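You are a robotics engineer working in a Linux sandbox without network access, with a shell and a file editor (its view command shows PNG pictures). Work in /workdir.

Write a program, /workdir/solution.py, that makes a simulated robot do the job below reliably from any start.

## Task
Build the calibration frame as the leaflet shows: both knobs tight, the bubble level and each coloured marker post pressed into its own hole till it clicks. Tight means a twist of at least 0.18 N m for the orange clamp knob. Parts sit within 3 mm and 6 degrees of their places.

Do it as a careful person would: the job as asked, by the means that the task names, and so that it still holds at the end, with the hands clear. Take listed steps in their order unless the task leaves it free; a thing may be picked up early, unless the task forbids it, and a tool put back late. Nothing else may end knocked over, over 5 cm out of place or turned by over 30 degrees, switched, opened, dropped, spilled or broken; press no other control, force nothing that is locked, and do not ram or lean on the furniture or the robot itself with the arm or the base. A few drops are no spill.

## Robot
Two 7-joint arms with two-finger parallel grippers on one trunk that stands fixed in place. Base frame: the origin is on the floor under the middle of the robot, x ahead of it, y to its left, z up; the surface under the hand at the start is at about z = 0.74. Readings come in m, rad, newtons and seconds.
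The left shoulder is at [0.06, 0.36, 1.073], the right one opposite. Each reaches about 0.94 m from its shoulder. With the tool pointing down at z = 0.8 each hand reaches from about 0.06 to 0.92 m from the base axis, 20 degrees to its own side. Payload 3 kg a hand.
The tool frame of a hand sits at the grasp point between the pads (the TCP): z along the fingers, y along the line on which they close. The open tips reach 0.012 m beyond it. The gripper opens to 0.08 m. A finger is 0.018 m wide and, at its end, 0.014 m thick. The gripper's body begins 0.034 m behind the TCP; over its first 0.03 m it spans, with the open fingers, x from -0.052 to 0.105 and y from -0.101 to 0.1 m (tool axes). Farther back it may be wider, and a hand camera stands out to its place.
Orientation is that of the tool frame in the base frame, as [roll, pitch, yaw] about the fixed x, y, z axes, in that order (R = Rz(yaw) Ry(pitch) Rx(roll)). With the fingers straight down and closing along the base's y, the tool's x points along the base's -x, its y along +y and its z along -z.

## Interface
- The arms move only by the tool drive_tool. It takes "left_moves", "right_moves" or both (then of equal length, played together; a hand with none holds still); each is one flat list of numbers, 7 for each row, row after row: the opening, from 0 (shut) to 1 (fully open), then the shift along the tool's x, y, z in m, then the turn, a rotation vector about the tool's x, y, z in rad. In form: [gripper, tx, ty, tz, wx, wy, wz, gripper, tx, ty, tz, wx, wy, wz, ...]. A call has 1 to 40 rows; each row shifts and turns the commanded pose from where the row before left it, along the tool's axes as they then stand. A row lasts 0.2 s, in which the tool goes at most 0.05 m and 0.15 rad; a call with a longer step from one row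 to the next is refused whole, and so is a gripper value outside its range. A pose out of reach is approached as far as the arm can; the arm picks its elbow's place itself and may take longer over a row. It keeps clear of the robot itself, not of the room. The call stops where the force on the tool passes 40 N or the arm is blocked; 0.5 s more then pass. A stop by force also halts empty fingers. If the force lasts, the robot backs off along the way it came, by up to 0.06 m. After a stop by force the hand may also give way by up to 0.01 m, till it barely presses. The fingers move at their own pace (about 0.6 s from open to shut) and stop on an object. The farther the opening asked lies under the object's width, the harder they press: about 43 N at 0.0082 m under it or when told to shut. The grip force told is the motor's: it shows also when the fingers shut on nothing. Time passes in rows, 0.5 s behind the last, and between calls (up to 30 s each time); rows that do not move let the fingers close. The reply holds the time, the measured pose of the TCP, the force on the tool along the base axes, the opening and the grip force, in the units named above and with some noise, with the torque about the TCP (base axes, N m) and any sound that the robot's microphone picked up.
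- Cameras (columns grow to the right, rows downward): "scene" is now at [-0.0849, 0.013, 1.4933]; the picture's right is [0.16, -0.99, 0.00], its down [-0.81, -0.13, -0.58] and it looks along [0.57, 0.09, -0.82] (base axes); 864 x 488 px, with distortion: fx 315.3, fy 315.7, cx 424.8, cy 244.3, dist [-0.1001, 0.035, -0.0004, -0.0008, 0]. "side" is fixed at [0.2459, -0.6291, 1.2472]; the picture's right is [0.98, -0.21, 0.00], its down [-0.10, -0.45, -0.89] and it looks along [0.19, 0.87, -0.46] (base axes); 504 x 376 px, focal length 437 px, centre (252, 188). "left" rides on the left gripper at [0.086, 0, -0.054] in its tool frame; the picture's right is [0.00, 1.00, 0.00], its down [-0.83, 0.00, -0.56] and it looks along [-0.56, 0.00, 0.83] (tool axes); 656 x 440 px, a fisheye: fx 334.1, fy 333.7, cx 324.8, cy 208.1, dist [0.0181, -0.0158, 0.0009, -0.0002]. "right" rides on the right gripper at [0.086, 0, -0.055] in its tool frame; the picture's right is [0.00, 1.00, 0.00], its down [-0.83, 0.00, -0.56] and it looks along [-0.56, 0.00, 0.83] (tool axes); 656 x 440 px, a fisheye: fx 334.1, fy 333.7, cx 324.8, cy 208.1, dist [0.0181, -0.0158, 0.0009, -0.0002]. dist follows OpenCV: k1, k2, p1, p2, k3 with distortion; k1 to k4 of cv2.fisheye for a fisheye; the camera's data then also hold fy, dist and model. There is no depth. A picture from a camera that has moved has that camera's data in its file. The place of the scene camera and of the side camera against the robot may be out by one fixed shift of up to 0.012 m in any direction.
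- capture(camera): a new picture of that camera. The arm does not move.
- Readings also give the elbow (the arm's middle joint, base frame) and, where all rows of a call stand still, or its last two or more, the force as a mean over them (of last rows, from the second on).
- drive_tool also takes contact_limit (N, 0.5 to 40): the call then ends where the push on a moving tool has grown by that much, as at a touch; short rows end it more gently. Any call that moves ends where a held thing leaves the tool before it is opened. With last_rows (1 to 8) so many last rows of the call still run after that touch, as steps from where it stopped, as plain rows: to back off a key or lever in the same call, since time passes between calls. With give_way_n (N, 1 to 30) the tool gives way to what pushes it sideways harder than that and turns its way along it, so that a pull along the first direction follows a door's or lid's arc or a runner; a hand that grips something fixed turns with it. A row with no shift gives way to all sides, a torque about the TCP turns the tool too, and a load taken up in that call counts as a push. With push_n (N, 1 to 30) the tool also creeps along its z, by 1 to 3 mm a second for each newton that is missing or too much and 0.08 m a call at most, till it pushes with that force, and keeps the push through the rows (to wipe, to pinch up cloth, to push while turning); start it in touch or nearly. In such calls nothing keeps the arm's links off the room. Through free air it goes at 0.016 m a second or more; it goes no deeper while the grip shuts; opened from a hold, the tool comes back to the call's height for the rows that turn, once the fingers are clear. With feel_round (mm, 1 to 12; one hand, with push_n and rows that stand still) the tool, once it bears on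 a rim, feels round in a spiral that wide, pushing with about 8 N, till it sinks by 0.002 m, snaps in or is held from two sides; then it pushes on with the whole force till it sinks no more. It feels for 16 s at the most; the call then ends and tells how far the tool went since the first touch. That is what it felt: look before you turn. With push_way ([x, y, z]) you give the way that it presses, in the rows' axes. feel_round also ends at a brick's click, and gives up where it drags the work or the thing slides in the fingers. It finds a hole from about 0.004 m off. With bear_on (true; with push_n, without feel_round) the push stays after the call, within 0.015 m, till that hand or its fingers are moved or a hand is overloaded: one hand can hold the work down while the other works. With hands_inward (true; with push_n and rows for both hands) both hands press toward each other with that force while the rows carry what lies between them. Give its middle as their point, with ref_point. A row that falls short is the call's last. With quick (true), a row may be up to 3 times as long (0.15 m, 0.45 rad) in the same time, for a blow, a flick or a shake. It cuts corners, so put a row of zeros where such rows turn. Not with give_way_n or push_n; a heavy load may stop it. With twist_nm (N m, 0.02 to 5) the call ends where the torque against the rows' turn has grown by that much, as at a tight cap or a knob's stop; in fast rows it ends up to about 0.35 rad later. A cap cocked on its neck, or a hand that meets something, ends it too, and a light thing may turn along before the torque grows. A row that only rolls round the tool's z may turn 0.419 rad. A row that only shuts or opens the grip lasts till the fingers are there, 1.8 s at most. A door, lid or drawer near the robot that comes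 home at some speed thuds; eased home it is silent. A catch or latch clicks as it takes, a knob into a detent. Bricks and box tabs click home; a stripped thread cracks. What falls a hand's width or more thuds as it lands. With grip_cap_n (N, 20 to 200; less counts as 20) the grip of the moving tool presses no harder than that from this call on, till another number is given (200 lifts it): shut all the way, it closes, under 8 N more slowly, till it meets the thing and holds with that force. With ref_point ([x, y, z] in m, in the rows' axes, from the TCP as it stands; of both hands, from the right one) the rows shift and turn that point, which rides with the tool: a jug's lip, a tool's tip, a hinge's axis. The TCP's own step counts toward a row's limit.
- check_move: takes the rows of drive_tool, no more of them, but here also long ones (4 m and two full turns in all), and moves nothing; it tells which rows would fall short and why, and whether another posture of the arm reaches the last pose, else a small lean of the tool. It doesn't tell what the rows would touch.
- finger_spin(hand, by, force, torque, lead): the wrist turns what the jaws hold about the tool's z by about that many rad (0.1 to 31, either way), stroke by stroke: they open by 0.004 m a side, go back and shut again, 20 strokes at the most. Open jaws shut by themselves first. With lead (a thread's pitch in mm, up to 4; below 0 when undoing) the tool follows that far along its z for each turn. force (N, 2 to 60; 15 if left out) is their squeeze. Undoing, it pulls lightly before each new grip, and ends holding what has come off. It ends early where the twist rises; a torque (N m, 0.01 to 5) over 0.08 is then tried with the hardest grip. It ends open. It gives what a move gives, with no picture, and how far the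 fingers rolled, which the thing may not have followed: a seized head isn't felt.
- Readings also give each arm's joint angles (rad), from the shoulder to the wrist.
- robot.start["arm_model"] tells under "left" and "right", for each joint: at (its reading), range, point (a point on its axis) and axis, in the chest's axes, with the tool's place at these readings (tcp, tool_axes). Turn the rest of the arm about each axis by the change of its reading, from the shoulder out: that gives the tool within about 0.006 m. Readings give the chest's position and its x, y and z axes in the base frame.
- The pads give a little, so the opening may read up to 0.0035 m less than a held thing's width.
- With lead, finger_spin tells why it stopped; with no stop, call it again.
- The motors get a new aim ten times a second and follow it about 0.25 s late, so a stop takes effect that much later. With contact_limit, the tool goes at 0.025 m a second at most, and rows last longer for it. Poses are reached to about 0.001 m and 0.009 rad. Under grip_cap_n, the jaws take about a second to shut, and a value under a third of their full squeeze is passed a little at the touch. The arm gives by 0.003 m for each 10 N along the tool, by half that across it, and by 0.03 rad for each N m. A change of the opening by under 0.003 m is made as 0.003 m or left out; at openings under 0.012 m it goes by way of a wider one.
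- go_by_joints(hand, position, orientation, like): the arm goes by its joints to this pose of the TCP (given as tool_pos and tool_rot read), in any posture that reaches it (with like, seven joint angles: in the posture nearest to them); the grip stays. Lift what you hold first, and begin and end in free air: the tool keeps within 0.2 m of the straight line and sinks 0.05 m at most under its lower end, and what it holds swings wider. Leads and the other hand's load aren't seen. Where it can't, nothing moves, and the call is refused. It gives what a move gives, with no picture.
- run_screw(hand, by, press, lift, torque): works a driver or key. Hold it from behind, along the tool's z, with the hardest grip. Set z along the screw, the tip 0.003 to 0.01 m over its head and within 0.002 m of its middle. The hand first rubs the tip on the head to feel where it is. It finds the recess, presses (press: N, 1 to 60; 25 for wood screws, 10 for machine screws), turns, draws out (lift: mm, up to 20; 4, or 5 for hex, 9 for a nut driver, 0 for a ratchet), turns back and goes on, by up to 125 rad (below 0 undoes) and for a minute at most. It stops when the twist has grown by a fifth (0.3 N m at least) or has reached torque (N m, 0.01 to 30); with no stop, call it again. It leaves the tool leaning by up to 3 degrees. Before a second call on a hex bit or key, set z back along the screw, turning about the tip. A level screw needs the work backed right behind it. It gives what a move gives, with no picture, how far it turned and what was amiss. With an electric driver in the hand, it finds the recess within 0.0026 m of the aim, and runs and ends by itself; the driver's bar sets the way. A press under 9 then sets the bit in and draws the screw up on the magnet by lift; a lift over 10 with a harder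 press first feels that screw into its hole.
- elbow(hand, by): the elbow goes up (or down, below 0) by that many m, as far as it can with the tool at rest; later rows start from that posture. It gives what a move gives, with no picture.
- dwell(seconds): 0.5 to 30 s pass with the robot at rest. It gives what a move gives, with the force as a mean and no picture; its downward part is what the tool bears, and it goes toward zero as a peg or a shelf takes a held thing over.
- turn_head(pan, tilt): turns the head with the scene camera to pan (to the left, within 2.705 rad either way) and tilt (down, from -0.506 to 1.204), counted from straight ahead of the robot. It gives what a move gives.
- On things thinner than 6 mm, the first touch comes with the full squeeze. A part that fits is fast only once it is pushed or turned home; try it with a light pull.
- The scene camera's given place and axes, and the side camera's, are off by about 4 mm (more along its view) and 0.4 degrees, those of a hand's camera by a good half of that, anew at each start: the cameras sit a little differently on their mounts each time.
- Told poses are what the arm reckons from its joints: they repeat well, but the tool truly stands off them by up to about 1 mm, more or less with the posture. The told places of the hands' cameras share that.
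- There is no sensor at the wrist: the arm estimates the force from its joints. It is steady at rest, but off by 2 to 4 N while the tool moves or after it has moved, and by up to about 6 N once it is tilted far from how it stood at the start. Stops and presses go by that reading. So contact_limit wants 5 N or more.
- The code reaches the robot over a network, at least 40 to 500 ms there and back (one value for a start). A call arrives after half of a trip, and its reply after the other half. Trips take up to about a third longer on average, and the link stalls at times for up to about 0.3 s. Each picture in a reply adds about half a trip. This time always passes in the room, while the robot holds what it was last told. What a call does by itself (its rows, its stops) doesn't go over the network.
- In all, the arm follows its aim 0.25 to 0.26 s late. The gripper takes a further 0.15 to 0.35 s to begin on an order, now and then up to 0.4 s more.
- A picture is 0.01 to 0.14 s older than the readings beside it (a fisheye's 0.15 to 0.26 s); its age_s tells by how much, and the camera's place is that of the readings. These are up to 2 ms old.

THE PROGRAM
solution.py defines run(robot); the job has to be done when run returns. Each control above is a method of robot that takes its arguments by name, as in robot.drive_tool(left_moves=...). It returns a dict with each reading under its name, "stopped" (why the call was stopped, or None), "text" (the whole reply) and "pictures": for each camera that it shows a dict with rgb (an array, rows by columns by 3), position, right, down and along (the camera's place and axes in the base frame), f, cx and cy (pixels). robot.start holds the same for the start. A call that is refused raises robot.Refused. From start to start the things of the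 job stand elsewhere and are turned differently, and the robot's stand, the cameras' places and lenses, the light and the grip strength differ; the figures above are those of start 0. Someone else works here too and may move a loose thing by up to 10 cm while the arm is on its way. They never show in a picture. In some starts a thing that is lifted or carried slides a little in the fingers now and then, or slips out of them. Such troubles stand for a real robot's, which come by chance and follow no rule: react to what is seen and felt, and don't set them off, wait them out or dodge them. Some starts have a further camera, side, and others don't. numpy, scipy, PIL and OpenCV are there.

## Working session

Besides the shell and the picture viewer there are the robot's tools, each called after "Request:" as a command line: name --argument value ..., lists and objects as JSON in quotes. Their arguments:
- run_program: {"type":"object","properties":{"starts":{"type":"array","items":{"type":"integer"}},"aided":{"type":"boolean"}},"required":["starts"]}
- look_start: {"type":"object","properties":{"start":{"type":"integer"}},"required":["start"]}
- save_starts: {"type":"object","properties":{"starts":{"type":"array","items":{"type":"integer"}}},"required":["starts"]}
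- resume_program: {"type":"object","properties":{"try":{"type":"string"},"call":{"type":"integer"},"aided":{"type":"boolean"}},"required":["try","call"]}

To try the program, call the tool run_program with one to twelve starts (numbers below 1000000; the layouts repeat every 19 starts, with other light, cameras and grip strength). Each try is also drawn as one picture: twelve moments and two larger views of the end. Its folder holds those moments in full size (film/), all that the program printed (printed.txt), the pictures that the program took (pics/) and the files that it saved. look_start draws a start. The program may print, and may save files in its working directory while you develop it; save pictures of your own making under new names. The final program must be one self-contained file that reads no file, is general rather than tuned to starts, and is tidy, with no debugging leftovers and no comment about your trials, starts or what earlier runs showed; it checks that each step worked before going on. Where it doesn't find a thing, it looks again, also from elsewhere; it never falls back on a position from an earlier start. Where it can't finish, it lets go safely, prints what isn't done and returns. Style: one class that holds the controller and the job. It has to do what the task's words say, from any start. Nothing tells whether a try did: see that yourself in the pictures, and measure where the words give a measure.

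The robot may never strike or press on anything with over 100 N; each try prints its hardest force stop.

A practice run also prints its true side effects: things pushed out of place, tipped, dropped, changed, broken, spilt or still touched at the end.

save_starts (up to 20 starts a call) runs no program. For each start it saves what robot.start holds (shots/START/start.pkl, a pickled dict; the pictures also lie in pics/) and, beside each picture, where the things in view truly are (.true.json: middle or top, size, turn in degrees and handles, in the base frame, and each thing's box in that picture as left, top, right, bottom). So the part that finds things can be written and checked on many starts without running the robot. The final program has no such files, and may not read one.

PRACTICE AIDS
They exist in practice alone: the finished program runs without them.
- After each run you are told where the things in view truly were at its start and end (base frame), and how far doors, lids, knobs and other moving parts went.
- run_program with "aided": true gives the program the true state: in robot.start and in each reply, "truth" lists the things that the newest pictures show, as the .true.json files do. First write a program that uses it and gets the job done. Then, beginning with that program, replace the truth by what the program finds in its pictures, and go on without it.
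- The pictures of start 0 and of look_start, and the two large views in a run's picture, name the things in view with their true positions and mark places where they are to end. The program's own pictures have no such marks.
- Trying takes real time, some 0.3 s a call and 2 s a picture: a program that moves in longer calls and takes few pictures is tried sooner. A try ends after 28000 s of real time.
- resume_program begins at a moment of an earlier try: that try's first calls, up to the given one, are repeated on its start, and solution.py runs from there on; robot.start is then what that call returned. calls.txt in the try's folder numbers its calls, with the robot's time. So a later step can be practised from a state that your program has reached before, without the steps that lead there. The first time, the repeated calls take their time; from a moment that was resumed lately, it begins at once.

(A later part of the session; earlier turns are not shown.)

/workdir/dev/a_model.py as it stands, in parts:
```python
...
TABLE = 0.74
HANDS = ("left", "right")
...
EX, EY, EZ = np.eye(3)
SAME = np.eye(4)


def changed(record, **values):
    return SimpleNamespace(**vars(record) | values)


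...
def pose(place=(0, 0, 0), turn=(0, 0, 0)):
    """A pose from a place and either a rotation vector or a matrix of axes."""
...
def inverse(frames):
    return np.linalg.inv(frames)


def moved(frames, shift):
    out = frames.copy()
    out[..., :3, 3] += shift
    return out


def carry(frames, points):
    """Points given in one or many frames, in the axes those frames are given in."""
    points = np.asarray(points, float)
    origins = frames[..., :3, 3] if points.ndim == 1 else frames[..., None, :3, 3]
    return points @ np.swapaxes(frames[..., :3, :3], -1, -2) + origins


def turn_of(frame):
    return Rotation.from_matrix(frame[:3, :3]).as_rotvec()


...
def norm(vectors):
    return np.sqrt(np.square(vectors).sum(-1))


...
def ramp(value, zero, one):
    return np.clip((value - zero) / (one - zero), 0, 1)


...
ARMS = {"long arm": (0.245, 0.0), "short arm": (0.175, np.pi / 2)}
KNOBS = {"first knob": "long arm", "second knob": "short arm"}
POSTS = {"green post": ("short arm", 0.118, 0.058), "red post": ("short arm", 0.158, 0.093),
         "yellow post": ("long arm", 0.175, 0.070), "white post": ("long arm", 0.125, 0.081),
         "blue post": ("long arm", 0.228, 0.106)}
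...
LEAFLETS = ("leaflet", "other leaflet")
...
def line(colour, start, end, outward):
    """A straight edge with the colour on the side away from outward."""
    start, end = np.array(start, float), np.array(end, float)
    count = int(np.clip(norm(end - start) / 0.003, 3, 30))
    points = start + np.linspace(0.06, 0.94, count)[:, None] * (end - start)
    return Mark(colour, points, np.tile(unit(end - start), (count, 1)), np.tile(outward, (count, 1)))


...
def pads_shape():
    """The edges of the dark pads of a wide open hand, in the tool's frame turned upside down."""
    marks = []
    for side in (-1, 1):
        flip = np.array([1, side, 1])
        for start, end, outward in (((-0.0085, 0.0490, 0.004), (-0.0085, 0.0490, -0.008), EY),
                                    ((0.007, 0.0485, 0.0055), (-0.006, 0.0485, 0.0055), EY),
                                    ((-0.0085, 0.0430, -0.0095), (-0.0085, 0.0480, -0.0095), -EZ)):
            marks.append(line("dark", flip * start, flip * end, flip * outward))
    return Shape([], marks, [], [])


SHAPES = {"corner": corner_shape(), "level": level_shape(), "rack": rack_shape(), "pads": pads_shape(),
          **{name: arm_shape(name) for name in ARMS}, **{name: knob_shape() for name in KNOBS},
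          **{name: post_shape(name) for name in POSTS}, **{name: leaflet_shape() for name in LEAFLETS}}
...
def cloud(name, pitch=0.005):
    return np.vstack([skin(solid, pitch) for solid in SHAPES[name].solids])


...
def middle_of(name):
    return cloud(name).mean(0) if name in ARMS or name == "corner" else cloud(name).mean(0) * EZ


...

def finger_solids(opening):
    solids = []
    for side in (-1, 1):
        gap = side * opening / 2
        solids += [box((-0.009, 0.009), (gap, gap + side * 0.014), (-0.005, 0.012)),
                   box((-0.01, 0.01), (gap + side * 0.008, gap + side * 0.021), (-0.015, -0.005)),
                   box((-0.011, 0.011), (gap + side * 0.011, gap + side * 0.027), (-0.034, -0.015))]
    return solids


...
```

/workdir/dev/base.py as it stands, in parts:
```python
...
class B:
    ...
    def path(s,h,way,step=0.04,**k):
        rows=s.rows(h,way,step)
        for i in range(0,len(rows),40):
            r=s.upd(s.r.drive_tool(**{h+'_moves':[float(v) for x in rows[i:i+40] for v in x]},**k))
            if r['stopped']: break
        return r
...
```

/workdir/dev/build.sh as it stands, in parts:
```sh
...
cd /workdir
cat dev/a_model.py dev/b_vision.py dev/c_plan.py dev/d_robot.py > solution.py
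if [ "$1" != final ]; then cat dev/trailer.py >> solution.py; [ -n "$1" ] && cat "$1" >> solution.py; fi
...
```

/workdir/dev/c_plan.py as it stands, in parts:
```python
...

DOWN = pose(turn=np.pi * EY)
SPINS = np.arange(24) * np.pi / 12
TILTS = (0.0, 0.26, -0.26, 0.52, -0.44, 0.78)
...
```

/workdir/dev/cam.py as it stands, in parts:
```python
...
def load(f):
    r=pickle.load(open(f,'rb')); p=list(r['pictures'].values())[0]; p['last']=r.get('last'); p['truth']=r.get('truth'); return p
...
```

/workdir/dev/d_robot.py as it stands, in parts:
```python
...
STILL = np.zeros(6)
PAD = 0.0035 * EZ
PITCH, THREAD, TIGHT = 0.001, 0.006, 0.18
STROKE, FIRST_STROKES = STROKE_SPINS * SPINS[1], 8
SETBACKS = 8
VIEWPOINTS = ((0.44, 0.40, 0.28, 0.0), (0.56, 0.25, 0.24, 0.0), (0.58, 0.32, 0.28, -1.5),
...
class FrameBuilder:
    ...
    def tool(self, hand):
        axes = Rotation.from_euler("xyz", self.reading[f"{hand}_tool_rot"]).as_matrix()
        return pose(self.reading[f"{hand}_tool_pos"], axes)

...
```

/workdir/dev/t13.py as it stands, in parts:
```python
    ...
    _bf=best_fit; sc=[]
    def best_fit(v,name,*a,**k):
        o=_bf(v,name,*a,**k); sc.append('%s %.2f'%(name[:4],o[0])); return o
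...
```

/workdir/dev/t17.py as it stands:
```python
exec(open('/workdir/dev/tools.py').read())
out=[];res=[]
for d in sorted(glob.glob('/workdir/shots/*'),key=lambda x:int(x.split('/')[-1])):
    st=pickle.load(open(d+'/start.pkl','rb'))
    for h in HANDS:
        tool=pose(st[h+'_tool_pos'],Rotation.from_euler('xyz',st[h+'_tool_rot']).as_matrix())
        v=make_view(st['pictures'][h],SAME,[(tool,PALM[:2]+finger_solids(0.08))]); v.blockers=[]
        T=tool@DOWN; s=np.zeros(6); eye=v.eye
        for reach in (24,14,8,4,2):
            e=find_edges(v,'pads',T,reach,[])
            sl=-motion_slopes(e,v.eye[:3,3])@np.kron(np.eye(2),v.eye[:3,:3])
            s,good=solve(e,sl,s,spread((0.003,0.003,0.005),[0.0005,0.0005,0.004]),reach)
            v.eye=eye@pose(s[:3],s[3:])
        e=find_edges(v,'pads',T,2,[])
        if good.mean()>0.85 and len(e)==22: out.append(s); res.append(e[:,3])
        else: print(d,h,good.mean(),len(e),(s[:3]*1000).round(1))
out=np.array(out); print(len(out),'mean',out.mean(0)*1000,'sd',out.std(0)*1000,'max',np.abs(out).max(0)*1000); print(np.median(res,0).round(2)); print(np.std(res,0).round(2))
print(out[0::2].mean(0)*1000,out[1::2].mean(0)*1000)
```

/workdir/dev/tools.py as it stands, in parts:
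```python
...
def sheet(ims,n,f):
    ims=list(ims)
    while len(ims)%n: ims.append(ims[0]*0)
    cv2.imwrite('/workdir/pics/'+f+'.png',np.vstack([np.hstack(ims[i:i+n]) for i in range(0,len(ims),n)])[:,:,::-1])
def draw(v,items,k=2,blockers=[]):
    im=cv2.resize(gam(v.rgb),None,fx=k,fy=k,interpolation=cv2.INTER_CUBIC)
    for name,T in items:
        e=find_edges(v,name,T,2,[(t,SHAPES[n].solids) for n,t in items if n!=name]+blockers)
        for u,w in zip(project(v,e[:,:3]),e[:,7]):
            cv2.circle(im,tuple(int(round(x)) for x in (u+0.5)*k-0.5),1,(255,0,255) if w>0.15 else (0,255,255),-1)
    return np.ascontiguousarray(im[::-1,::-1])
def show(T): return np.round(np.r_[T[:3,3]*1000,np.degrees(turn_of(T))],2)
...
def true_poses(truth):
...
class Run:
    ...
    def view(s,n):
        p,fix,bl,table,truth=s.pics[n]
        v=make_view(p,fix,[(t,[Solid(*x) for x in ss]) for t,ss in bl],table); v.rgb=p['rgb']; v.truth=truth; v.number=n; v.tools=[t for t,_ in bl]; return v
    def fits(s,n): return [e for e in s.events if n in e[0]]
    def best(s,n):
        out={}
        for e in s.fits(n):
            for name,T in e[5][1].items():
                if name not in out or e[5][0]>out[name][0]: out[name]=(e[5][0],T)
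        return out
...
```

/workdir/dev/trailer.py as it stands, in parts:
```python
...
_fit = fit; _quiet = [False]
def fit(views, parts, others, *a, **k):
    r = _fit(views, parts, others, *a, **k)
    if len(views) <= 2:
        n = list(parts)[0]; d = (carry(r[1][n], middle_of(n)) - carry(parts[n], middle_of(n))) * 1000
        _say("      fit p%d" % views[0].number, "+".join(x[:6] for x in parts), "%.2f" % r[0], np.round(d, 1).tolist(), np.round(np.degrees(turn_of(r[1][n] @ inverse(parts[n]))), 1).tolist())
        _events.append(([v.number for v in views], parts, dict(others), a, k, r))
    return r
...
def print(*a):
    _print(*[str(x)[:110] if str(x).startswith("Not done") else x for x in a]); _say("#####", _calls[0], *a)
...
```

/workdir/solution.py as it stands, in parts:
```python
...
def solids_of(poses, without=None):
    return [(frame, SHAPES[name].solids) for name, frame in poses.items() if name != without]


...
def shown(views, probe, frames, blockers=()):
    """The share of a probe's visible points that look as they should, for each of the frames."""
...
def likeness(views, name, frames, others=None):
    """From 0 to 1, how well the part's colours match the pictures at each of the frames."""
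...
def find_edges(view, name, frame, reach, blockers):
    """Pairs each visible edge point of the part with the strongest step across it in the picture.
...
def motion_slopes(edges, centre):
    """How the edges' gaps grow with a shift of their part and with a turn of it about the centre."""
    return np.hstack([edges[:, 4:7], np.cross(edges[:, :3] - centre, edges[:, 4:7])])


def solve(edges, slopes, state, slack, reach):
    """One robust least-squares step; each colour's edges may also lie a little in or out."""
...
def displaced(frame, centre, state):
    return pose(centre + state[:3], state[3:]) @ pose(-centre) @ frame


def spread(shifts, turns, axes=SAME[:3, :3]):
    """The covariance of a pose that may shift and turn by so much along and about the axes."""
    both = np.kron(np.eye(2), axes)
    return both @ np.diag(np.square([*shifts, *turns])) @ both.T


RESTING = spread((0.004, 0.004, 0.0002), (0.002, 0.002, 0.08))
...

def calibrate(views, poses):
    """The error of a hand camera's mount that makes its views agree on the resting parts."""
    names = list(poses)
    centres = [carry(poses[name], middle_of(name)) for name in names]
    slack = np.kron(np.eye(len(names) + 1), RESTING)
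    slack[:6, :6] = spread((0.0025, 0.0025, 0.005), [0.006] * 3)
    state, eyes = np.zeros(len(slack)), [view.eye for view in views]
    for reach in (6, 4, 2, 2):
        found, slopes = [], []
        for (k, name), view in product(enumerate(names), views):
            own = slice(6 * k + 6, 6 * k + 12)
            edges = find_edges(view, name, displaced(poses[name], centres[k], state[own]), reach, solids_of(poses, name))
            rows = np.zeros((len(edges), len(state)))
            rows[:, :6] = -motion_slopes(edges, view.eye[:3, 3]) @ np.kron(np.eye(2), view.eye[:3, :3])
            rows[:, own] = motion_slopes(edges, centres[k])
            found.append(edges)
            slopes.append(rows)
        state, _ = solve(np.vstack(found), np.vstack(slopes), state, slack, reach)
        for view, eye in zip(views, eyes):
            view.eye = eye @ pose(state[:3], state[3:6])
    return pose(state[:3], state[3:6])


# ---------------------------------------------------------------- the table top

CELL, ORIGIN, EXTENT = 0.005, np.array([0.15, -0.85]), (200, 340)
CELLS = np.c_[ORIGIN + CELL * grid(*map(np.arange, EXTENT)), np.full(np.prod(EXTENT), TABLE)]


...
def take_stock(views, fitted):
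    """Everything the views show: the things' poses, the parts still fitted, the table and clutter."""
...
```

```bash
cd /workdir; python - <<'E'
p='dev/b_vision.py'; s=open(p).read()
old=s[s.index('def calibrate(views, poses):'):s.index('# ---------------------------------------------------------------- the table top')]
new='''def calibrate(views, poses):
    """The error of a hand camera's mount that makes its views agree on the hand's pads and on the resting parts."""
    names = list(poses)
    centres = [carry(poses[name], middle_of(name)) for name in names]
    slack = np.kron(np.eye(len(names) + 1), RESTING)
    slack[:6, :6] = spread((0.002, 0.002, 0.004), [0.005] * 3)
    state, eyes = np.zeros(len(slack)), [view.eye for view in views]
    for reach in (22, 12, 6, 4, 2, 2):
        found, slopes = [], []
        for view in views:
            pads = find_edges(changed(view, blockers=[]), "pads", view.tool @ DOWN, reach, [])
            for k, name in enumerate([None, *names] if reach < 10 else [None]):
                own, edges = slice(6 * k, 6 * k + 6), pads
                if name:
                    frame = displaced(poses[name], centres[k - 1], state[own])
                    edges = find_edges(view, name, frame, reach, solids_of(poses, name))
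                rows = np.zeros((len(edges), len(state)))
                rows[:, own] = motion_slopes(edges, centres[k - 1])
                rows[:, :6] = -motion_slopes(edges, view.eye[:3, 3]) @ np.kron(np.eye(2), view.eye[:3, :3])
                found.append(edges)
                slopes.append(rows)
        state, _ = solve(np.vstack(found), np.vstack(slopes), state, slack, reach)
        for view, eye in zip(views, eyes):
            view.eye = eye @ pose(state[:3], state[3:6])
    return pose(state[:3], state[3:6])


'''
s=s.replace(old,new); open(p,'w').write(s)
p='dev/a_model.py'; s=open(p).read()
s=s.replace('SAME = np.eye(4)\n','SAME = np.eye(4)\nDOWN = np.diag([-1.0, 1.0, -1.0, 1.0])\n'); open(p,'w').write(s)
p='dev/c_plan.py'; s=open(p).read()
s=s.replace('DOWN = pose(turn=np.pi * EY)\n',''); open(p,'w').write(s)
p='dev/tools.py'; s=open(p).read()
s=s.replace("v.tools=[t for t,_ in bl]; return v","v.tools=[t for t,_ in bl]; v.k=int(norm(v.tools[0][:3,3]-v.eye[:3,3])>norm(v.tools[1][:3,3]-v.eye[:3,3])) if abs(norm(v.tools[0][:3,3]-v.eye[:3,3])-0.1015)<0.01 and abs(norm(v.tools[1][:3,3]-v.eye[:3,3])-0.1015)<0.01 else int(abs(norm(v.tools[0][:3,3]-v.eye[:3,3])-0.1015)>0.01); v.tool=v.tools[v.k]; return v")
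s+='''    def refix(s,fixes):
        for n in range(len(s.pics)):
            k=int(len(s.pics[n][2][0][1])>len(s.pics[n][2][1][1])); p=list(s.pics[n]); p[1]=fixes[HANDS[k]]; s.pics[n]=tuple(p)
'''
import re
s=re.sub(r"v\.k=int\(norm.*?; v\.tool=","v.k=int(len(bl[0][1])>len(bl[1][1])); v.tool=",s)
open(p,'w').write(s)
E
cat > dev/t18.py <<'E'
exec(open('/workdir/dev/tools.py').read())
import os
rows=[]
for d in sorted(glob.glob('/workdir/runs/02[123]_start*')):
    r=Run(d.split('/')[-1]); vs=[r.view(n) for n in range(10)]
    if os.path.exists(d+'/marks.pkl'): marks=pickle.load(open(d+'/marks.pkl','rb'))
    else:
        sc=take_stock(vs,[]); marks={n:f for n,f in sc.poses.items() if n not in (*LEAFLETS,*POSTS)}; pickle.dump(marks,open(d+'/marks.pkl','wb'))
    fx={h:calibrate(vs[5*k:5*k+5],marks) for k,h in enumerate(HANDS)}
    print(d[-10:],show(fx['left']),show(fx['right']),flush=True)
    pickle.dump(fx,open(d+'/fix.pkl','wb'))
    r.refix(fx); seen=set()
    for e in r.events:
        n=e[0][0]; name=list(e[1])[0]
        if len(e[1])==1 and 'centre' not in e[4] and n not in seen and name in ('corner','level',*KNOBS,*ARMS):
            T=r.best(n)[name][1]
            if abs(T[2,3]-TABLE)>0.002 or r.best(n)[name][0]<0.55: continue
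            seen.add(n); v=r.view(n)
            sc,F=best_fit([v],name,[moved(T,(TABLE-T[2,3])*EZ)],e[2])
            tp=true_poses(v.truth); c=[t for m,t in tp.items() if m.split()[-1]==name.split()[-1]]
            if not c: continue
            t=min(c,key=lambda t:norm(t[:3,3]-F[:3,3])); dd=(carry(F,middle_of(name))-carry(t,middle_of(name)))*1000
            if norm(dd)<5: rows.append((v.k,list(SHAPES).index(name),*dd,*(dd@v.tool[:3,:3]),*v.tool[:2,0],v.tool[2,3]-TABLE))
rows=np.array(rows); np.save('/tmp/rows.npy',rows)
for k in (0,1):
    a=rows[rows[:,0]==k]; print(k,len(a),'base',a[:,2:5].mean(0),a[:,2:5].std(0),'tool',a[:,5:8].mean(0),a[:,5:8].std(0),'xdir',a[:,8:10].mean(0))
    c,s=a[:,8],a[:,9]; o=np.ones(len(a)); z=0*o
    A=np.r_[np.c_[o,z,c,s],np.c_[z,o,s,-c]]; b=np.r_[a[:,2],a[:,3]]; x=np.linalg.lstsq(A,b,rcond=None)[0]; print('  base const, tool const',x,'res',(A@x-b).std())
E
python dev/t18.py
```

```text
021_start0 [ 2.68  0.25  0.55 -0.11 -0.11 -0.3 ] [-1.64 -0.73 -0.04 -0.2   0.04 -0.11]
022_start1 [-0.16 -0.78  2.4   0.12 -0.07  0.05] [ 0.45  1.28  0.47 -0.03 -0.08 -0.07]
022_start2 [ 1.18 -1.06  0.35 -0.01  0.18 -0.09] [ 0.24  1.15  1.62 -0.19 -0.05  0.02]
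022_start4 [-0.88  1.76 -6.16  0.19  0.11 -0.28] [ 0.79  3.55 -1.53  0.08  0.04 -0.36]
022_start5 [-0.29  0.33  1.26 -0.05  0.21  0.2 ] [-2.5   1.45 -0.51  0.04 -0.03 -0.13]
023_start2 [ 1.52 -1.18  0.64 -0.02  0.1  -0.07] [ 0.17  1.04  1.45 -0.21 -0.04  0.03]
023_start3 [ 0.93  0.58  3.61 -0.09 -0.19 -0.06] [-0.83 -0.77  2.48 -0.35  0.03 -0.06]
023_start6 [-1.49  0.06 -4.74 -0.11 -0.03  0.21] [-3.47  1.11  4.43  0.18  0.07  0.04]
023_start7 [-1.24  1.53  6.16 -0.09  0.03 -0.13] [-3.14  3.68 -3.3  -0.03 -0.08  0.14]
023_start8 [ 0.75  1.61  7.13  0.03  0.05 -0.21] [-1.6   2.8  -2.07  0.02  0.01  0.12]
023_start9 [-3.25  0.32 -0.99  0.24  0.01 -0.22] [ 1.9   0.93 -3.23  0.12 -0.    0.24]
0 117 base [ 0.3728 -0.2544  0.0392] [0.6208 0.729  0.116 ] tool [-0.5399  0.1814 -0.0193] [0.7002 0.5459 0.1503] xdir [-0.3955  0.4558]
  base const, tool const [ 0.1203 -0.1256 -0.4354  0.1761] res 0.6239302188989857
1 18 base [ 0.0462 -0.4075  0.015 ] [0.4225 0.8225 0.0196] tool [ 0.3149 -0.2944 -0.1766] [0.7177 0.4445 0.3067] xdir [-0.4526 -0.7378]
  base const, tool const [-0.1842  0.0005  0.2626 -0.4734] res 0.6384671162271405
```

```bash
cd /workdir; python - <<'E'
p='dev/a_model.py'; s=open(p).read()
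old=s[s.index('        for start, end, outward in (((-0.0085, 0.0490'):s.index('            marks.append(line("dark"')]
new='''        for start, end, outward in (((-0.009, 0.0491, 0.004), (-0.009, 0.049, -0.008), EY),
                                    ((0.007, 0.0483, 0.0052), (-0.006, 0.0483, 0.0052), EY),
                                    ((-0.009, 0.043, -0.0095), (-0.009, 0.048, -0.0095), -EZ)):
'''
s=s.replace(old,new); open(p,'w').write(s)
E
python dev/t17.py; python dev/t18.py | tail -8
```

```text
118 mean [-0.218   0.3463  0.1085 -0.0008 -0.0032 -0.3253] sd [1.4676 1.4927 2.9858 0.0044 0.0123 1.8955] max [3.6471 4.3722 9.6191 0.0114 0.0327 4.5955]
[ 0.01 -0.03 -0.06 -0.05  0.09  0.1   0.09  0.1   0.17  0.04 -0.01  0.    0.01  0.01  0.03 -0.01  0.03  0.05  0.07  0.19  0.08 -0.01]
[0.17 0.16 0.13 0.14 0.19 0.16 0.15 0.17 0.47 0.4  0.32 0.2  0.15 0.15 0.13 0.42 0.16 0.15 0.16 0.34 0.32 0.33]
[-0.4491 -0.1287  0.4604  0.0007 -0.0057 -0.6796] [ 0.0131  0.8213 -0.2433 -0.0024 -0.0006  0.029 ]
023_start6 [-1.5  -0.27 -4.52 -0.14 -0.03  0.21] [-3.56  0.55  4.46  0.12  0.09  0.04]
023_start7 [-1.35  1.21  6.38 -0.13  0.04 -0.13] [-3.2   3.08 -3.24 -0.1  -0.07  0.15]
023_start8 [ 0.67  1.26  7.34 -0.01  0.06 -0.21] [-1.53  2.35 -1.94 -0.03  0.02  0.13]
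023_start9 [-3.24 -0.05 -0.73  0.2   0.01 -0.23] [ 2.07  0.58 -3.08  0.08 -0.01  0.25]
0 117 base [ 0.2466 -0.0982 -0.0008] [0.5669 0.6625 0.1122] tool [-0.2303  0.1671  0.0104] [0.6659 0.551  0.1234] xdir [-0.3913  0.4655]
  base const, tool const [ 0.1259 -0.09   -0.138   0.1433] res 0.6065017302178863
1 18 base [-0.2391 -0.7482  0.0079] [0.5051 0.8274 0.022 ] tool [ 0.7712 -0.2633 -0.2323] [0.7393 0.4285 0.3302] xdir [-0.4526 -0.7378]
  base const, tool const [-0.3607  0.1498  0.8109 -0.6621] res 0.6290823912889163
```

```bash
cd /workdir; ls runs/023_start6 runs/023_start6/film | head -40; cat runs/023_start6/printed.txt | head -30; grep -n "tw " runs/02[23]_start*/log.txt | cut -c1-260
```

```text
runs/023_start6:
calls.txt
data.pkl
film
film.png
fix.pkl
log.txt
marks.pkl
pics
printed.txt
solution.py
states.pkl

runs/023_start6/film:
00_0s.png
01_37s.png
02_100s.png
03_162s.png
04_228s.png
05_327s.png
06_473s.png
07_671s.png
08_869s.png
09_1076s.png
10_1259s.png
11_1469s.png
Setback: the second knob does not get tight.
Setback: the green post is not held as it should be.
Setback: the red post is not held as it should be.
Not done: the red post is not fitted; the yellow post is not fitted; the blue post is not fitted; the white po
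calls 737 pics 69 sim 1469 real 1901 cpu 89 asides 3
runs/022_start1/log.txt:68:  tw 0.02 0.00 0.02 0.10 0.01 0.06 0.01 0.03
runs/022_start1/log.txt:83:  tw 0.01 0.04 0.02 0.03 0.04 0.10 0.07 0.06
runs/022_start1/log.txt:94:  tw 0.02 0.01 0.04 0.10 0.02 0.03 0.01 0.01 0.13 0.11 0.04 0.03 0.02 0.00 0.05 0.02 0.04 0.02 0.02 0.01 0.02 0.01 0.04 0.19 0.03 0.03 0.01 0.03 0.19 0.22 0.45 0.31
runs/022_start1/log.txt:101:  tw 0.19 0.03 0.04 0.02 0.16 0.02 0.08 0.11 0.01 0.18 0.02 0.11 0.01 0.02 0.01 0.03 0.29 0.02 0.09 0.01 0.09 0.17 0.01 0.04 0.15 0.07 0.05 0.12 0.09 0.22 0.12 0.06 0.29 0.45
runs/022_start2/log.txt:54:  tw 0.03 0.01 0.08 0.04 0.05 0.01 0.02 0.06
runs/022_start2/log.txt:69:  tw 0.03 0.07 0.04 0.09 0.02 0.02 0.01 0.00
runs/022_start2/log.txt:86:  tw 0.00 0.01 0.05 0.05 0.02 0.05 0.01 0.00 0.01 0.04 0.02 0.01 0.03 0.07 0.04 0.02 0.03 0.01 0.02 0.00 0.00 0.02 0.01 0.05 0.02 0.01 0.01 0.12 0.04 0.07 0.20 0.25 0.27
runs/022_start2/log.txt:93:  tw 0.02 0.01 0.04 0.11 0.03 0.02 0.08 0.04 0.03 0.03 0.02 0.04 0.02 0.03 0.05 0.03 0.02 0.03 0.02 0.02 0.06 0.04 0.00 0.02 0.00 0.06 0.02 0.21 0.15 0.23 0.18 0.10 0.16 0.23 0.25 0.26
runs/022_start4/log.txt:48:  tw 0.03 0.03 0.06 0.03 0.02 0.01 0.09 0.01
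runs/022_start4/log.txt:65:  tw 0.01 0.04 0.01 0.03 0.06 0.01 0.03 0.01
runs/022_start4/log.txt:82:  tw 0.04 0.05 0.05 0.04 0.02 0.02 0.01 0.01 0.09 0.04 0.01 0.02 0.02 0.06 0.05 0.02 0.01 0.04 0.00 0.02 0.03 0.00 0.06 0.00 0.01 0.02 0.02 0.10 0.20 0.36 0.33
runs/022_start4/log.txt:89:  tw 0.00 0.03 0.01 0.02 0.02 0.02 0.03 0.01 0.02 0.03 0.02 0.02 0.01 0.01 0.02 0.02 0.02 0.01 0.03 0.02 0.02 0.01 0.03 0.00 0.03 0.01 0.02 0.08 0.18 0.32 0.17 0.32 0.17 0.17 0.35 0.26
runs/022_start5/log.txt:50:  tw 0.11 0.10 0.11 0.06 0.17 0.07 0.09 0.12
runs/022_start5/log.txt:73:  tw 0.04 0.01 0.03 0.04 0.02 0.04 0.05 0.05
runs/022_start5/log.txt:90:  tw 0.01 0.03 0.06 0.10 0.04 0.07 0.09 0.02 0.08 0.04 0.06 0.12 0.03 0.02 0.01 0.01 0.02 0.02 0.03 0.02 0.01 0.01 0.02 0.10 0.10 0.08 0.06 0.02 0.28 0.22 0.28 0.49
runs/022_start5/log.txt:97:  tw 0.03 0.08 0.04 0.05 0.00 0.03 0.03 0.08 0.03 0.10 0.01 0.01 0.01 0.02 0.02 0.03 0.04 0.02 0.01 0.02 0.02 0.03 0.02 0.03 0.03 0.02 0.09 0.11 0.04 0.08 0.12 0.02 0.00 0.18 0.07 0.19 0.20 0.37 0.16 0.18 0.26 0.16 0.29 0.37
runs/023_start2/log.txt:58:  tw 0.07
runs/023_start2/log.txt:73:  tw -0.02
runs/023_start2/log.txt:90:  tw 0.07 0.14 0.35 0.13 0.19 0.07 0.04 0.01 0.13 0.13 0.06 0.05 0.05 0.11 0.13 0.09 0.18 0.22 0.25 0.05 0.14 0.22 0.16 0.24 0.23
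runs/023_start2/log.txt:97:  tw 0.04 0.19 0.15 0.15 0.12 0.24 0.28
runs/023_start3/log.txt:64:  tw 0.00
runs/023_start3/log.txt:81:  tw -0.02
runs/023_start3/log.txt:98:  tw 0.05 0.37 0.14 0.20 0.45 0.26
runs/023_start3/log.txt:105:  tw 0.19 0.20 0.07 0.13 0.17 0.06 0.05 0.20 0.25 0.11 0.23 0.14
runs/023_start6/log.txt:50:  tw 0.00
runs/023_start6/log.txt:73:  tw 0.00
runs/023_start6/log.txt:84:  tw 0.09 -0.02 0.15 0.15 0.21 0.18 0.13 0.15 0.19 0.21 0.27
runs/023_start6/log.txt:91:  tw -0.03 0.00 -0.02 0.07 -0.01 0.06 0.18 0.01 0.17 0.17 0.09 0.10 0.11 0.11 0.17 0.12 0.21 0.12 0.04 0.29 0.11 0.09 0.16 0.10 0.10 0.25 0.10 0.05 0.08 0.14 0.18 0.19 0.15 0.00 0.24 0.08 0.06 0.13 0.22 0.25 -0.07 0.06 0.10 0.21 0.07
runs/023_start6/log.txt:102:  tw 0.18 0.25 0.28 0.20 0.26 0.29
runs/023_start7/log.txt:65:  tw -0.01
runs/023_start7/log.txt:80:  tw -0.03
runs/023_start7/log.txt:91:  tw -0.03 0.28 0.00 0.06 0.10 0.07 0.16 0.09 0.01 0.22 0.13 0.04 0.07 0.19 0.13 0.17 0.28 0.26
runs/023_start7/log.txt:98:  tw 0.12 0.04 0.07 0.02 -0.12 -0.07 -0.02 0.02 -0.05 -0.07 -0.08 0.00 0.07 0.03 -0.17 -0.03 0.05 -0.08 0.01 -0.05 -0.04 0.06 -0.02 0.12 0.16 0.04 -0.05 0.02 0.10 0.13 0.06 0.17 0.14 -0.07 0.07 -0.03 0.16 0.17 0.17 0.20 0.15 0.07 0.0
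runs/023_start8/log.txt:54:  tw -0.02
runs/023_start8/log.txt:75:  tw 0.04
runs/023_start8/log.txt:92:  tw 0.09 0.28 0.03 0.10 0.10 0.12 0.16 0.12 0.17 0.26 0.09 0.09 0.21 0.21 0.13 0.10 0.32
runs/023_start8/log.txt:99:  tw 0.10 0.15 0.26 0.25 0.19 0.14
```

```bash
cd /workdir; grep -l finger_spin runs/*/calls.txt; grep -h finger_spin runs/*/calls.txt | head -30; for f in $(grep -l finger_spin runs/*/calls.txt); do grep -i -h "roll\|twist" $(dirname $f)/printed.txt | cut -c1-300 | head -12; done; grep -l twist_nm runs/*/calls.txt
```

```text
runs/006_start0/calls.txt
runs/008_start0/calls.txt
runs/009_start0/calls.txt
runs/010_start0/calls.txt
runs/011_start0/calls.txt
runs/012_start0/calls.txt
runs/013_start0/calls.txt
runs/014_start0/calls.txt
runs/015_start0/calls.txt
runs/016_start0/calls.txt
runs/017_start0/calls.txt
60 70.6 s finger_spin
62 72.8 s finger_spin
64 75.0 s finger_spin
66 77.3 s finger_spin
57 145.6 s finger_spin
60 209.7 s finger_spin
63 235.4 s finger_spin
57 145.6 s finger_spin
60 209.7 s finger_spin
63 235.4 s finger_spin
57 145.6 s finger_spin
60 209.7 s finger_spin
63 235.4 s finger_spin
57 145.6 s finger_spin
60 209.7 s finger_spin
63 235.4 s finger_spin
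57 145.6 s finger_spin
60 209.7 s finger_spin
63 235.4 s finger_spin
57 145.6 s finger_spin
60 209.7 s finger_spin
63 235.4 s finger_spin
57 145.6 s finger_spin
60 209.7 s finger_spin
63 235.4 s finger_spin
57 145.6 s finger_spin
60 209.7 s finger_spin
63 235.4 s finger_spin
57 145.6 s finger_spin
60 209.7 s finger_spin
spin t=70.6 p=[0.4991, 0.0495, 0.795] e=[-0.1  0.4  1.6] F=[0.1, -0.6, -0.2] M=[-0.04, -0.06, -0.05] o=0.0 g=32.9 stop=the jaws are shut, and hold nothing ['fingers rolled: 0.0', 'strokes: 0', 'stopped: the jaws are shut, and hold nothing']
fingers rolled: 0.0
spin t=72.8 p=[0.4991, 0.0494, 0.795] e=[ 0.  -0.1  0. ] F=[-0.2, -0.4, -0.2] M=[-0.03, -0.07, -0.01] o=0.0 g=32.8 stop=the jaws are shut, and hold nothing ['fingers rolled: 0.0', 'strokes: 0', 'stopped: the jaws are shut, and hold nothing']
fingers rolled: 0.0
spin t=75.0 p=[0.4991, 0.0494, 0.795] e=[0. 0. 0.] F=[-0.1, -0.4, -0.2] M=[-0.04, -0.08, -0.03] o=0.0 g=33.3 stop=the jaws are shut, and hold nothing ['fingers rolled: 0.0', 'strokes: 0', 'stopped: the jaws are shut, and hold nothing']
fingers rolled: 0.0
spin t=77.3 p=[0.4991, 0.0494, 0.795] e=[0. 0. 0.] F=[-0.1, -0.3, -0.2] M=[-0.02, -0.07, -0.01] o=0.0 g=33.2 stop=the jaws are shut, and hold nothing ['fingers rolled: 0.0', 'strokes: 0', 'stopped: the jaws are shut, and hold nothing']
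fingers rolled: 0.0
spin t=145.6 p=[0.496, 0.0487, 0.7834] e=[0. 0. 0.] F=[-0.2, -0.6, -0.2] M=[-0.16, 0.04, -0.1] o=0.0418 g=0.0 ['fingers rolled: 20.071', 'strokes: 7']
spin t=209.7 p=[0.4944, 0.0494, 0.7814] e=[-1.6  0.7 -2. ] F=[-0.2, -0.3, -0.4] M=[0.05, 0.01, -0.04] o=0.0418 g=0.0 ['fingers rolled: 15.708', 'strokes: 6']
spin t=235.4 p=[0.4938, 0.0485, 0.7811] e=[0. 0. 0.] F=[-0.2, 0.1, 0.9] M=[-0.12, -0.14, 0.08] o=0.0418 g=0.1 ['fingers rolled: 1.937', 'strokes: 3', 'stopped: the twist at the wrist rose to the torque asked for']
0 [0.4939, 0.0484, 0.7812] 18 0.08 [-0.2, 0.1, 0.9] -1.73 [([0.493, 0.048, 0.772], 6.0), ([0.469, 0.091, 0.759], -22.0)] ['fingers rolled: 1.937', 'strokes: 3', 'stopped: the twist at the wrist rose to the torque asked for']
```

```bash
cd /workdir; python - <<'E'
p='dev/b_vision.py'; s=open(p).read()
old=s[s.index('def fit(views, parts'):s.index('def best_fit(')]
new='''def align(views, parts, others, slack=RESTING, centre=None, reaches=(10, 5, 3, 2)):
    """Moves the parts as one onto their edges; gives how well these match, up to 1, and the new poses."""
    if centre is None:
        centre = np.mean([carry(frame, middle_of(name)) for name, frame in parts.items()], 0)
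    state, good, poses = np.zeros(6), [False], parts
    for reach in reaches:
        edges = np.vstack([find_edges(view, name, frame, reach, solids_of(others | poses, name))
                           for view in views for name, frame in poses.items()])
        if len(edges) < 12:
            break
        state, good = solve(edges, motion_slopes(edges, centre + state[:3]), state, slack, reach)
        poses = {name: displaced(frame, centre, state) for name, frame in parts.items()}
    return 0.4 + 0.6 * ramp(np.mean(good), 0.1, 0.7), poses


def fit(views, parts, others, **options):
    """Aligns the parts; gives a score from 0 to 1 for edges and colours, and their new poses."""
    match, poses = align(views, parts, others, **options)
    return match * max(likeness(views, name, frame[None], others | poses)[0] for name, frame in poses.items()), poses


def held_fit(views, name, start, slack, centre):
    """The score and pose of a part in the fingers, which may show in front of them."""
    match, poses = align(views, {name: start}, {}, slack, centre, (7, 4, 2, 2))
    whole = [changed(view, free=np.ones_like(view.free)) for view in views]
    return match * shown(whole, SHAPES[name].probes[0], poses[name][None], views[0].blockers)[0], poses[name]


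def find_held(views, name, tool, expected, play):
    """Looks for a held part that may have slid down in the pads or swung down about them."""
    across, along, pitch = play
    slack, pad = spread((across, 0.0005, along), (0.005, pitch, 0.005), tool[:3, :3]), carry(tool, PAD)
    lever = np.cross(EZ, carry(expected, middle_of(name)) - pad) @ tool[:3, 1]
    swing = np.sign(lever) * min(0.2, 0.012 / norm(carry(expected, cloud(name)) - pad).max()) * tool[:3, 1]
    fits = []
    for slides, swings in product(range(3), range(5 if abs(lever) > 0.008 else 1)):
        start = displaced(expected, pad, np.r_[-0.004 * slides * EZ, swings * swing])
        score, frame = held_fit(views, name, start, slack, pad)
        fits.append((score - 0.04 * slides - 0.02 * swings, frame))
    return max(fits, key=lambda entry: entry[0])


'''
s=s.replace(old,new); open(p,'w').write(s)
p='dev/a_model.py'; s=open(p).read()
s=s.replace('def finger_solids(opening):','PAD = 0.0035 * EZ\n\n\ndef finger_solids(opening):'); open(p,'w').write(s)
p='dev/d_robot.py'; s=open(p).read()
s=s.replace('PAD = 0.0035 * EZ\n','')
open(p,'w').write(s)
E
cat > dev/t14.py <<'E'
exec(open('/workdir/dev/tools.py').read())
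import time
ims=[]
for d in sorted(glob.glob('/workdir/runs/02[123]_start*')):
    r=Run(d.split('/')[-1]); r.refix(pickle.load(open(d+'/fix.pkl','rb'))); seen=set()
    for e in r.events:
        if 'centre' in e[4] and e[4].get('reaches')==(7,4,2,2) and e[0][0] not in seen:
            seen.add(e[0][0]); name=list(e[1])[0]; T=e[1][name]; vs=[r.view(n) for n in e[0]]
            tool=min(vs[0].tools,key=lambda t:norm(carry(t,PAD)-e[4]['centre']))
            t0=time.time()
            sc,F=find_held(vs,name,tool,T,(0.003,0.003,0.12) if len(vs)>1 else (0.0008,0.0015,0.03))
            dd=inverse(tool)@F@inverse(T)@tool
            print(d[-10:],e[0],name,'%.2f (was %.2f)'%(sc,r.best(e[0][0])[name][0]),((carry(dd,PAD)-PAD)*1000).round(1),np.degrees(turn_of(dd)).round(1),'%.1fs'%(time.time()-t0))
E
python dev/t14.py
```

```text
021_start0 [13] long arm 0.87 (was 0.57) [0.9 1.1 1. ] [-0.  -4.5  0.3] 0.2s
021_start0 [16] long arm 0.87 (was 0.60) [ 0.4  0.8 -0.1] [-0.   0.2  0. ] 0.2s
021_start0 [29] long arm 0.87 (was 0.60) [0.5 1.1 0.2] [ 0.   0.  -0.3] 0.2s
021_start0 [42] long arm 0.87 (was 0.60) [0.8 1.  0.6] [ 0.  -2.9  0.1] 0.2s
021_start0 [45] long arm 0.87 (was 0.58) [0.7 1.3 0.3] [-0.  -4.8  0. ] 0.2s
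021_start0 [48] long arm 0.87 (was 0.60) [0.4 1.  0.5] [ 0.  -0.3  0.2] 0.2s
021_start0 [61] long arm 0.87 (was 0.60) [1.  1.1 0.2] [ 0.  -0.2  0.1] 0.2s
021_start0 [74] long arm 0.87 (was 0.56) [1.1 0.8 1.2] [ 0.  -4.1  0. ] 0.2s
021_start0 [77] long arm 0.87 (was 0.60) [0.1 1.2 0.2] [ 0.   0.1 -0.2] 0.2s
021_start0 [89] long arm 0.87 (was 0.60) [0.7 1.2 0.9] [ 0.  -0.2  0. ] 0.2s
022_start1 [13] long arm 0.89 (was 0.55) [ 1.8 -0.6 -0.3] [ 0.  -0.3 -0.1] 0.2s
022_start1 [16] short arm 0.91 (was 0.47) [ 0.5  0.6 -0.6] [-0.  -0.5 -0.1] 0.2s
022_start1 [19] first knob 0.80 (was 0.16) [-1.2  0.6  0.8] [-0.   0.6  0. ] 0.0s
022_start1 [32] first knob 0.89 (was 0.25) [-0.5  0.6  0.1] [-0.   0.8  0. ] 0.0s
022_start1 [35] second knob 0.81 (was 0.32) [-0.8  0.9  0.1] [-0.   1.8  0. ] 0.0s
022_start1 [43] level 0.86 (was 0.02) [ 0.  -0.4 -1. ] [ 0.  -2.1  0. ] 0.0s
022_start2 [13] long arm 0.87 (was 0.60) [ 0.9  0.4 -1. ] [-0.   0.1 -0. ] 0.2s
022_start2 [16] short arm 0.83 (was 0.72) [ 1.5 -0.2  0.8] [ 0.  -0.2 -0.1] 0.2s
022_start2 [19] first knob 0.92 (was 0.48) [-0.2 -0.2  0.7] [-0.   0.5  0. ] 0.0s
022_start2 [22] second knob 0.89 (was 0.24) [-0.4 -0.1  0.6] [-0.   0.9  0. ] 0.0s
022_start2 [32] level 0.84 (was 0.03) [ 1.1 -0.2  0.4] [ 0.  -1.4  0. ] 0.0s
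022_start4 [13] long arm 0.86 (was 0.54) [-0.2  1.  -0.5] [0.  0.2 0. ] 0.2s
022_start4 [16] short arm 0.85 (was 0.72) [ 0.2  1.2 -1.3] [ 0.  -0.3 -0.1] 0.2s
022_start4 [19] first knob 0.85 (was 0.54) [-0.3 -0.4  0.9] [ 0.   0.7 -0. ] 0.0s
022_start4 [22] second knob 0.88 (was 0.51) [-1.  -0.4 -0.8] [ 0.  2. -0.] 0.0s
022_start4 [30] level 0.91 (was 0.02) [ 0.4  0.6 -0.7] [ 0.  -0.6  0. ] 0.0s
022_start4 [43] level 0.92 (was 0.02) [ 0.6  0.6 -0.5] [-0.  -0.3 -0. ] 0.0s
022_start4 [56] level 0.92 (was 0.02) [ 0.4  0.5 -0.6] [ 0.  -0.4  0. ] 0.0s
022_start5 [13] long arm 0.60 (was 0.50) [ 0.1 -0.   0.3] [-0.   4.4 -0.1] 0.2s
022_start5 [16] short arm 0.90 (was 0.70) [ 0.3 -0.9 -0.5] [-0.  -0.  -0.3] 0.2s
022_start5 [19] first knob 0.92 (was 0.50) [-0.6 -0.5 -0.3] [ 0.   0.5 -0. ] 0.0s
022_start5 [24] second knob 0.92 (was 0.71) [-0.8  0.2 -0.6] [-0.  0.  0.] 0.0s
022_start5 [32] level 0.87 (was 0.04) [ 0.8  0.  -0.9] [ 0.  -0.5  0. ] 0.0s
022_start5 [45] level 0.85 (was 0.11) [ 1. -0.  0.] [-0.  -1.1 -0. ] 0.0s
023_start2 [13] long arm 0.87 (was 0.60) [0.6 0.9 0.5] [ 0.  -0.4  0.2] 0.2s
023_start2 [16] short arm 0.80 (was 0.70) [1.4 0.  0.3] [ 0.1  0.2 -0.2] 0.2s
023_start2 [19] first knob 0.92 (was 0.77) [-0.3 -0.1  0. ] [-0.   0.5  0. ] 0.0s
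023_start2 [22] second knob 0.90 (was 0.82) [-0.5  0.2 -0.2] [-0.   0.6  0. ] 0.0s
023_start2 [32] level 0.86 (was 0.77) [ 1.  -0.3 -0.3] [-0.  -0.9 -0. ] 0.0s
023_start2 [35, 36] green post 0.72 (was 0.19) [-4.1 -0.3 -2.7] [0.  6.4 0. ] 0.4s
023_start2 [49, 50] green post 0.72 (was 0.12) [-3.2 -0.3  0.8] [ 0.  -0.6  0. ] 0.4s
023_start2 [63, 64] green post 0.70 (was 0.14) [-3.4 -0.8 -3.2] [0.  5.4 0.1] 0.4s
023_start3 [15] long arm 0.87 (was 0.59) [0.2 0.9 0.1] [0.  0.1 0.3] 0.2s
023_start3 [18] short arm 0.65 (was 0.48) [ 1.8  1.7 -0.5] [ 0.  -0.5  0.1] 0.2s
023_start3 [21] first knob 0.92 (was 0.83) [0.1 0.1 1.1] [-0.   0.4  0. ] 0.0s
023_start3 [24] second knob 0.92 (was 0.81) [-0.7  0.3 -0.5] [-0.   1.1  0. ] 0.0s
023_start3 [34] level 0.92 (was 0.82) [0.8 0.8 0.2] [-0.  -0.4 -0. ] 0.0s
023_start3 [37, 38] green post 0.67 (was 0.10) [-0.5  0.6 -1.1] [-0.   5.5 -0.1] 0.4s
023_start3 [51, 52] green post 0.70 (was 0.12) [-0.7  0.9 -0. ] [-0.   3.8 -0.1] 0.4s
023_start3 [65, 66] green post 0.67 (was 0.11) [-1.8  0.4 -0. ] [-0.   4.4 -0.1] 0.3s
023_start6 [13] long arm 0.87 (was 0.55) [ 0.5 -0.1  0.3] [-0.  -0.2  0.1] 0.2s
023_start6 [16] short arm 0.53 (was 0.48) [ 0.5 -1.1  0.2] [-0.1 -5.2 -0.3] 0.2s
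023_start6 [19] first knob 0.75 (was 0.70) [-0.6 -0.5 -0.4] [-0.   1.1  0. ] 0.0s
023_start6 [24] second knob 0.92 (was 0.80) [-0.2  0.5  0.8] [ 0.   0.4 -0. ] 0.0s
023_start6 [44] level 0.76 (was 0.69) [0.9 0.1 0.4] [ 0.  -0.1  0. ] 0.0s
023_start6 [49, 50] green post 0.69 (was 0.19) [-4.6 -0.2 -1.8] [0.  2.5 0. ] 0.3s
023_start6 [63, 64] green post 0.73 (was 0.20) [-2.2  0.   0. ] [ 0.   1.3 -0. ] 0.4s
023_start6 [65] green post 0.88 (was 0.66) [-0.3  0.3  5.7] [-0.1 -0.9 -0. ] 0.0s
023_start6 [68] red post 0.77 (was 0.14) [ 0.1 -0.8  0.3] [ 0.2  0.3 -0.1] 0.0s
023_start7 [24] long arm 0.62 (was 0.49) [-0.7  0.9 -0. ] [-0.   2.9 -0.1] 0.2s
023_start7 [38] short arm 0.89 (was 0.70) [-0.3  0.1  0.2] [ 0.  -0.3  0.3] 0.2s
023_start7 [41] first knob 0.91 (was 0.81) [-0.3  0.5  0.1] [ 0.  -0.5  0. ] 0.0s
023_start7 [44] second knob 0.81 (was 0.66) [-0.8  0.5 -0.2] [-0.   1.2  0. ] 0.0s
023_start8 [13] long arm 0.79 (was 0.47) [ -1.8   0.  -15.7] [-0.1 22.8  0. ] 0.2s
023_start8 [16] short arm 0.81 (was 0.62) [-0.7  0.3 -0.7] [-0.  -0.   0.4] 0.2s
023_start8 [19] first knob 0.92 (was 0.83) [-0.3 -0.5  0.2] [-0.   0.5  0. ] 0.0s
023_start8 [22] second knob 0.92 (was 0.83) [0.2 0.1 1.3] [ 0.   0.1 -0. ] 0.0s
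023_start8 [30] level 0.33 (was 0.28) [ 0.5 -0.4 -1.9] [ 0.  -0.3  0. ] 0.0s
023_start8 [35, 36] green post 0.07 (was 0.06) [-0.1 -0.6 -1.5] [ 0.  11.7  0.1] 0.3s
023_start8 [49, 50] green post 0.71 (was 0.19) [-2.5  1.2 -2.1] [-0.   2.2 -0.2] 0.4s
023_start8 [63, 64] green post 0.66 (was 0.12) [-1.8  0.7 -1.3] [-0.   1.9 -0.1] 0.4s
023_start9 [24] long arm 0.89 (was 0.55) [-0.1 -0.5 -0. ] [ 0.1 -0.5 -0.1] 0.2s
```

```bash
cd /workdir; cat > dev/t19.py <<'E'
exec(open('/workdir/dev/tools.py').read())
ims=[]
for tag,ns in (('023_start8',(13,30,35)),('022_start5',(13,))):
    r=Run(tag); r.refix(pickle.load(open(r.dir+'/fix.pkl','rb')))
    for n in ns:
        e=[e for e in r.fits(n) if 'centre' in e[4]][0]; name=list(e[1])[0]; T=e[1][name]; vs=[r.view(n) for n in e[0]]
        tool=min(vs[0].tools,key=lambda t:norm(carry(t,PAD)-e[4]['centre']))
        sc,F=find_held(vs,name,tool,T,(0.003,0.003,0.12) if len(vs)>1 else (0.0008,0.0015,0.03))
        print(tag,n,show(T),show(F),[(x['centre'],x['yaw'],x['tilt']) for x in vs[-1].truth if name.split()[0] in x['name']])
        for v in vs: ims.append(draw(v,[(name,F)],1.5)[:500,230:750])
sheet(ims,3,'v')
E
python dev/t19.py
```

```text
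023_start8 13 [487.68 213.39 805.14  -0.25   0.04 -74.81] [487.55 214.81 852.87  14.74  19.4  -73.83] [([0.523, 0.083, 0.818], -75.0, 0)]
023_start8 30 [531.18 227.75 779.6    0.2   -0.09 -75.48] [530.64 227.87 781.51   0.05  -0.34 -75.48] [([0.531, 0.227, 0.791], -46.0, 0)]
023_start8 35 [660.37   0.2  829.65 -35.34  35.49  85.03] [660.93  -3.01 832.87 -44.3   44.55  81.96] [([0.66, 0.028, 0.842], -141.0, 84)]
022_start5 13 [491.04 172.49 792.35   0.29   0.32 -60.08] [490.11 173.8  798.12   2.61   4.28 -59.94] [([0.558, 0.057, 0.8], -60.0, 5)]
```

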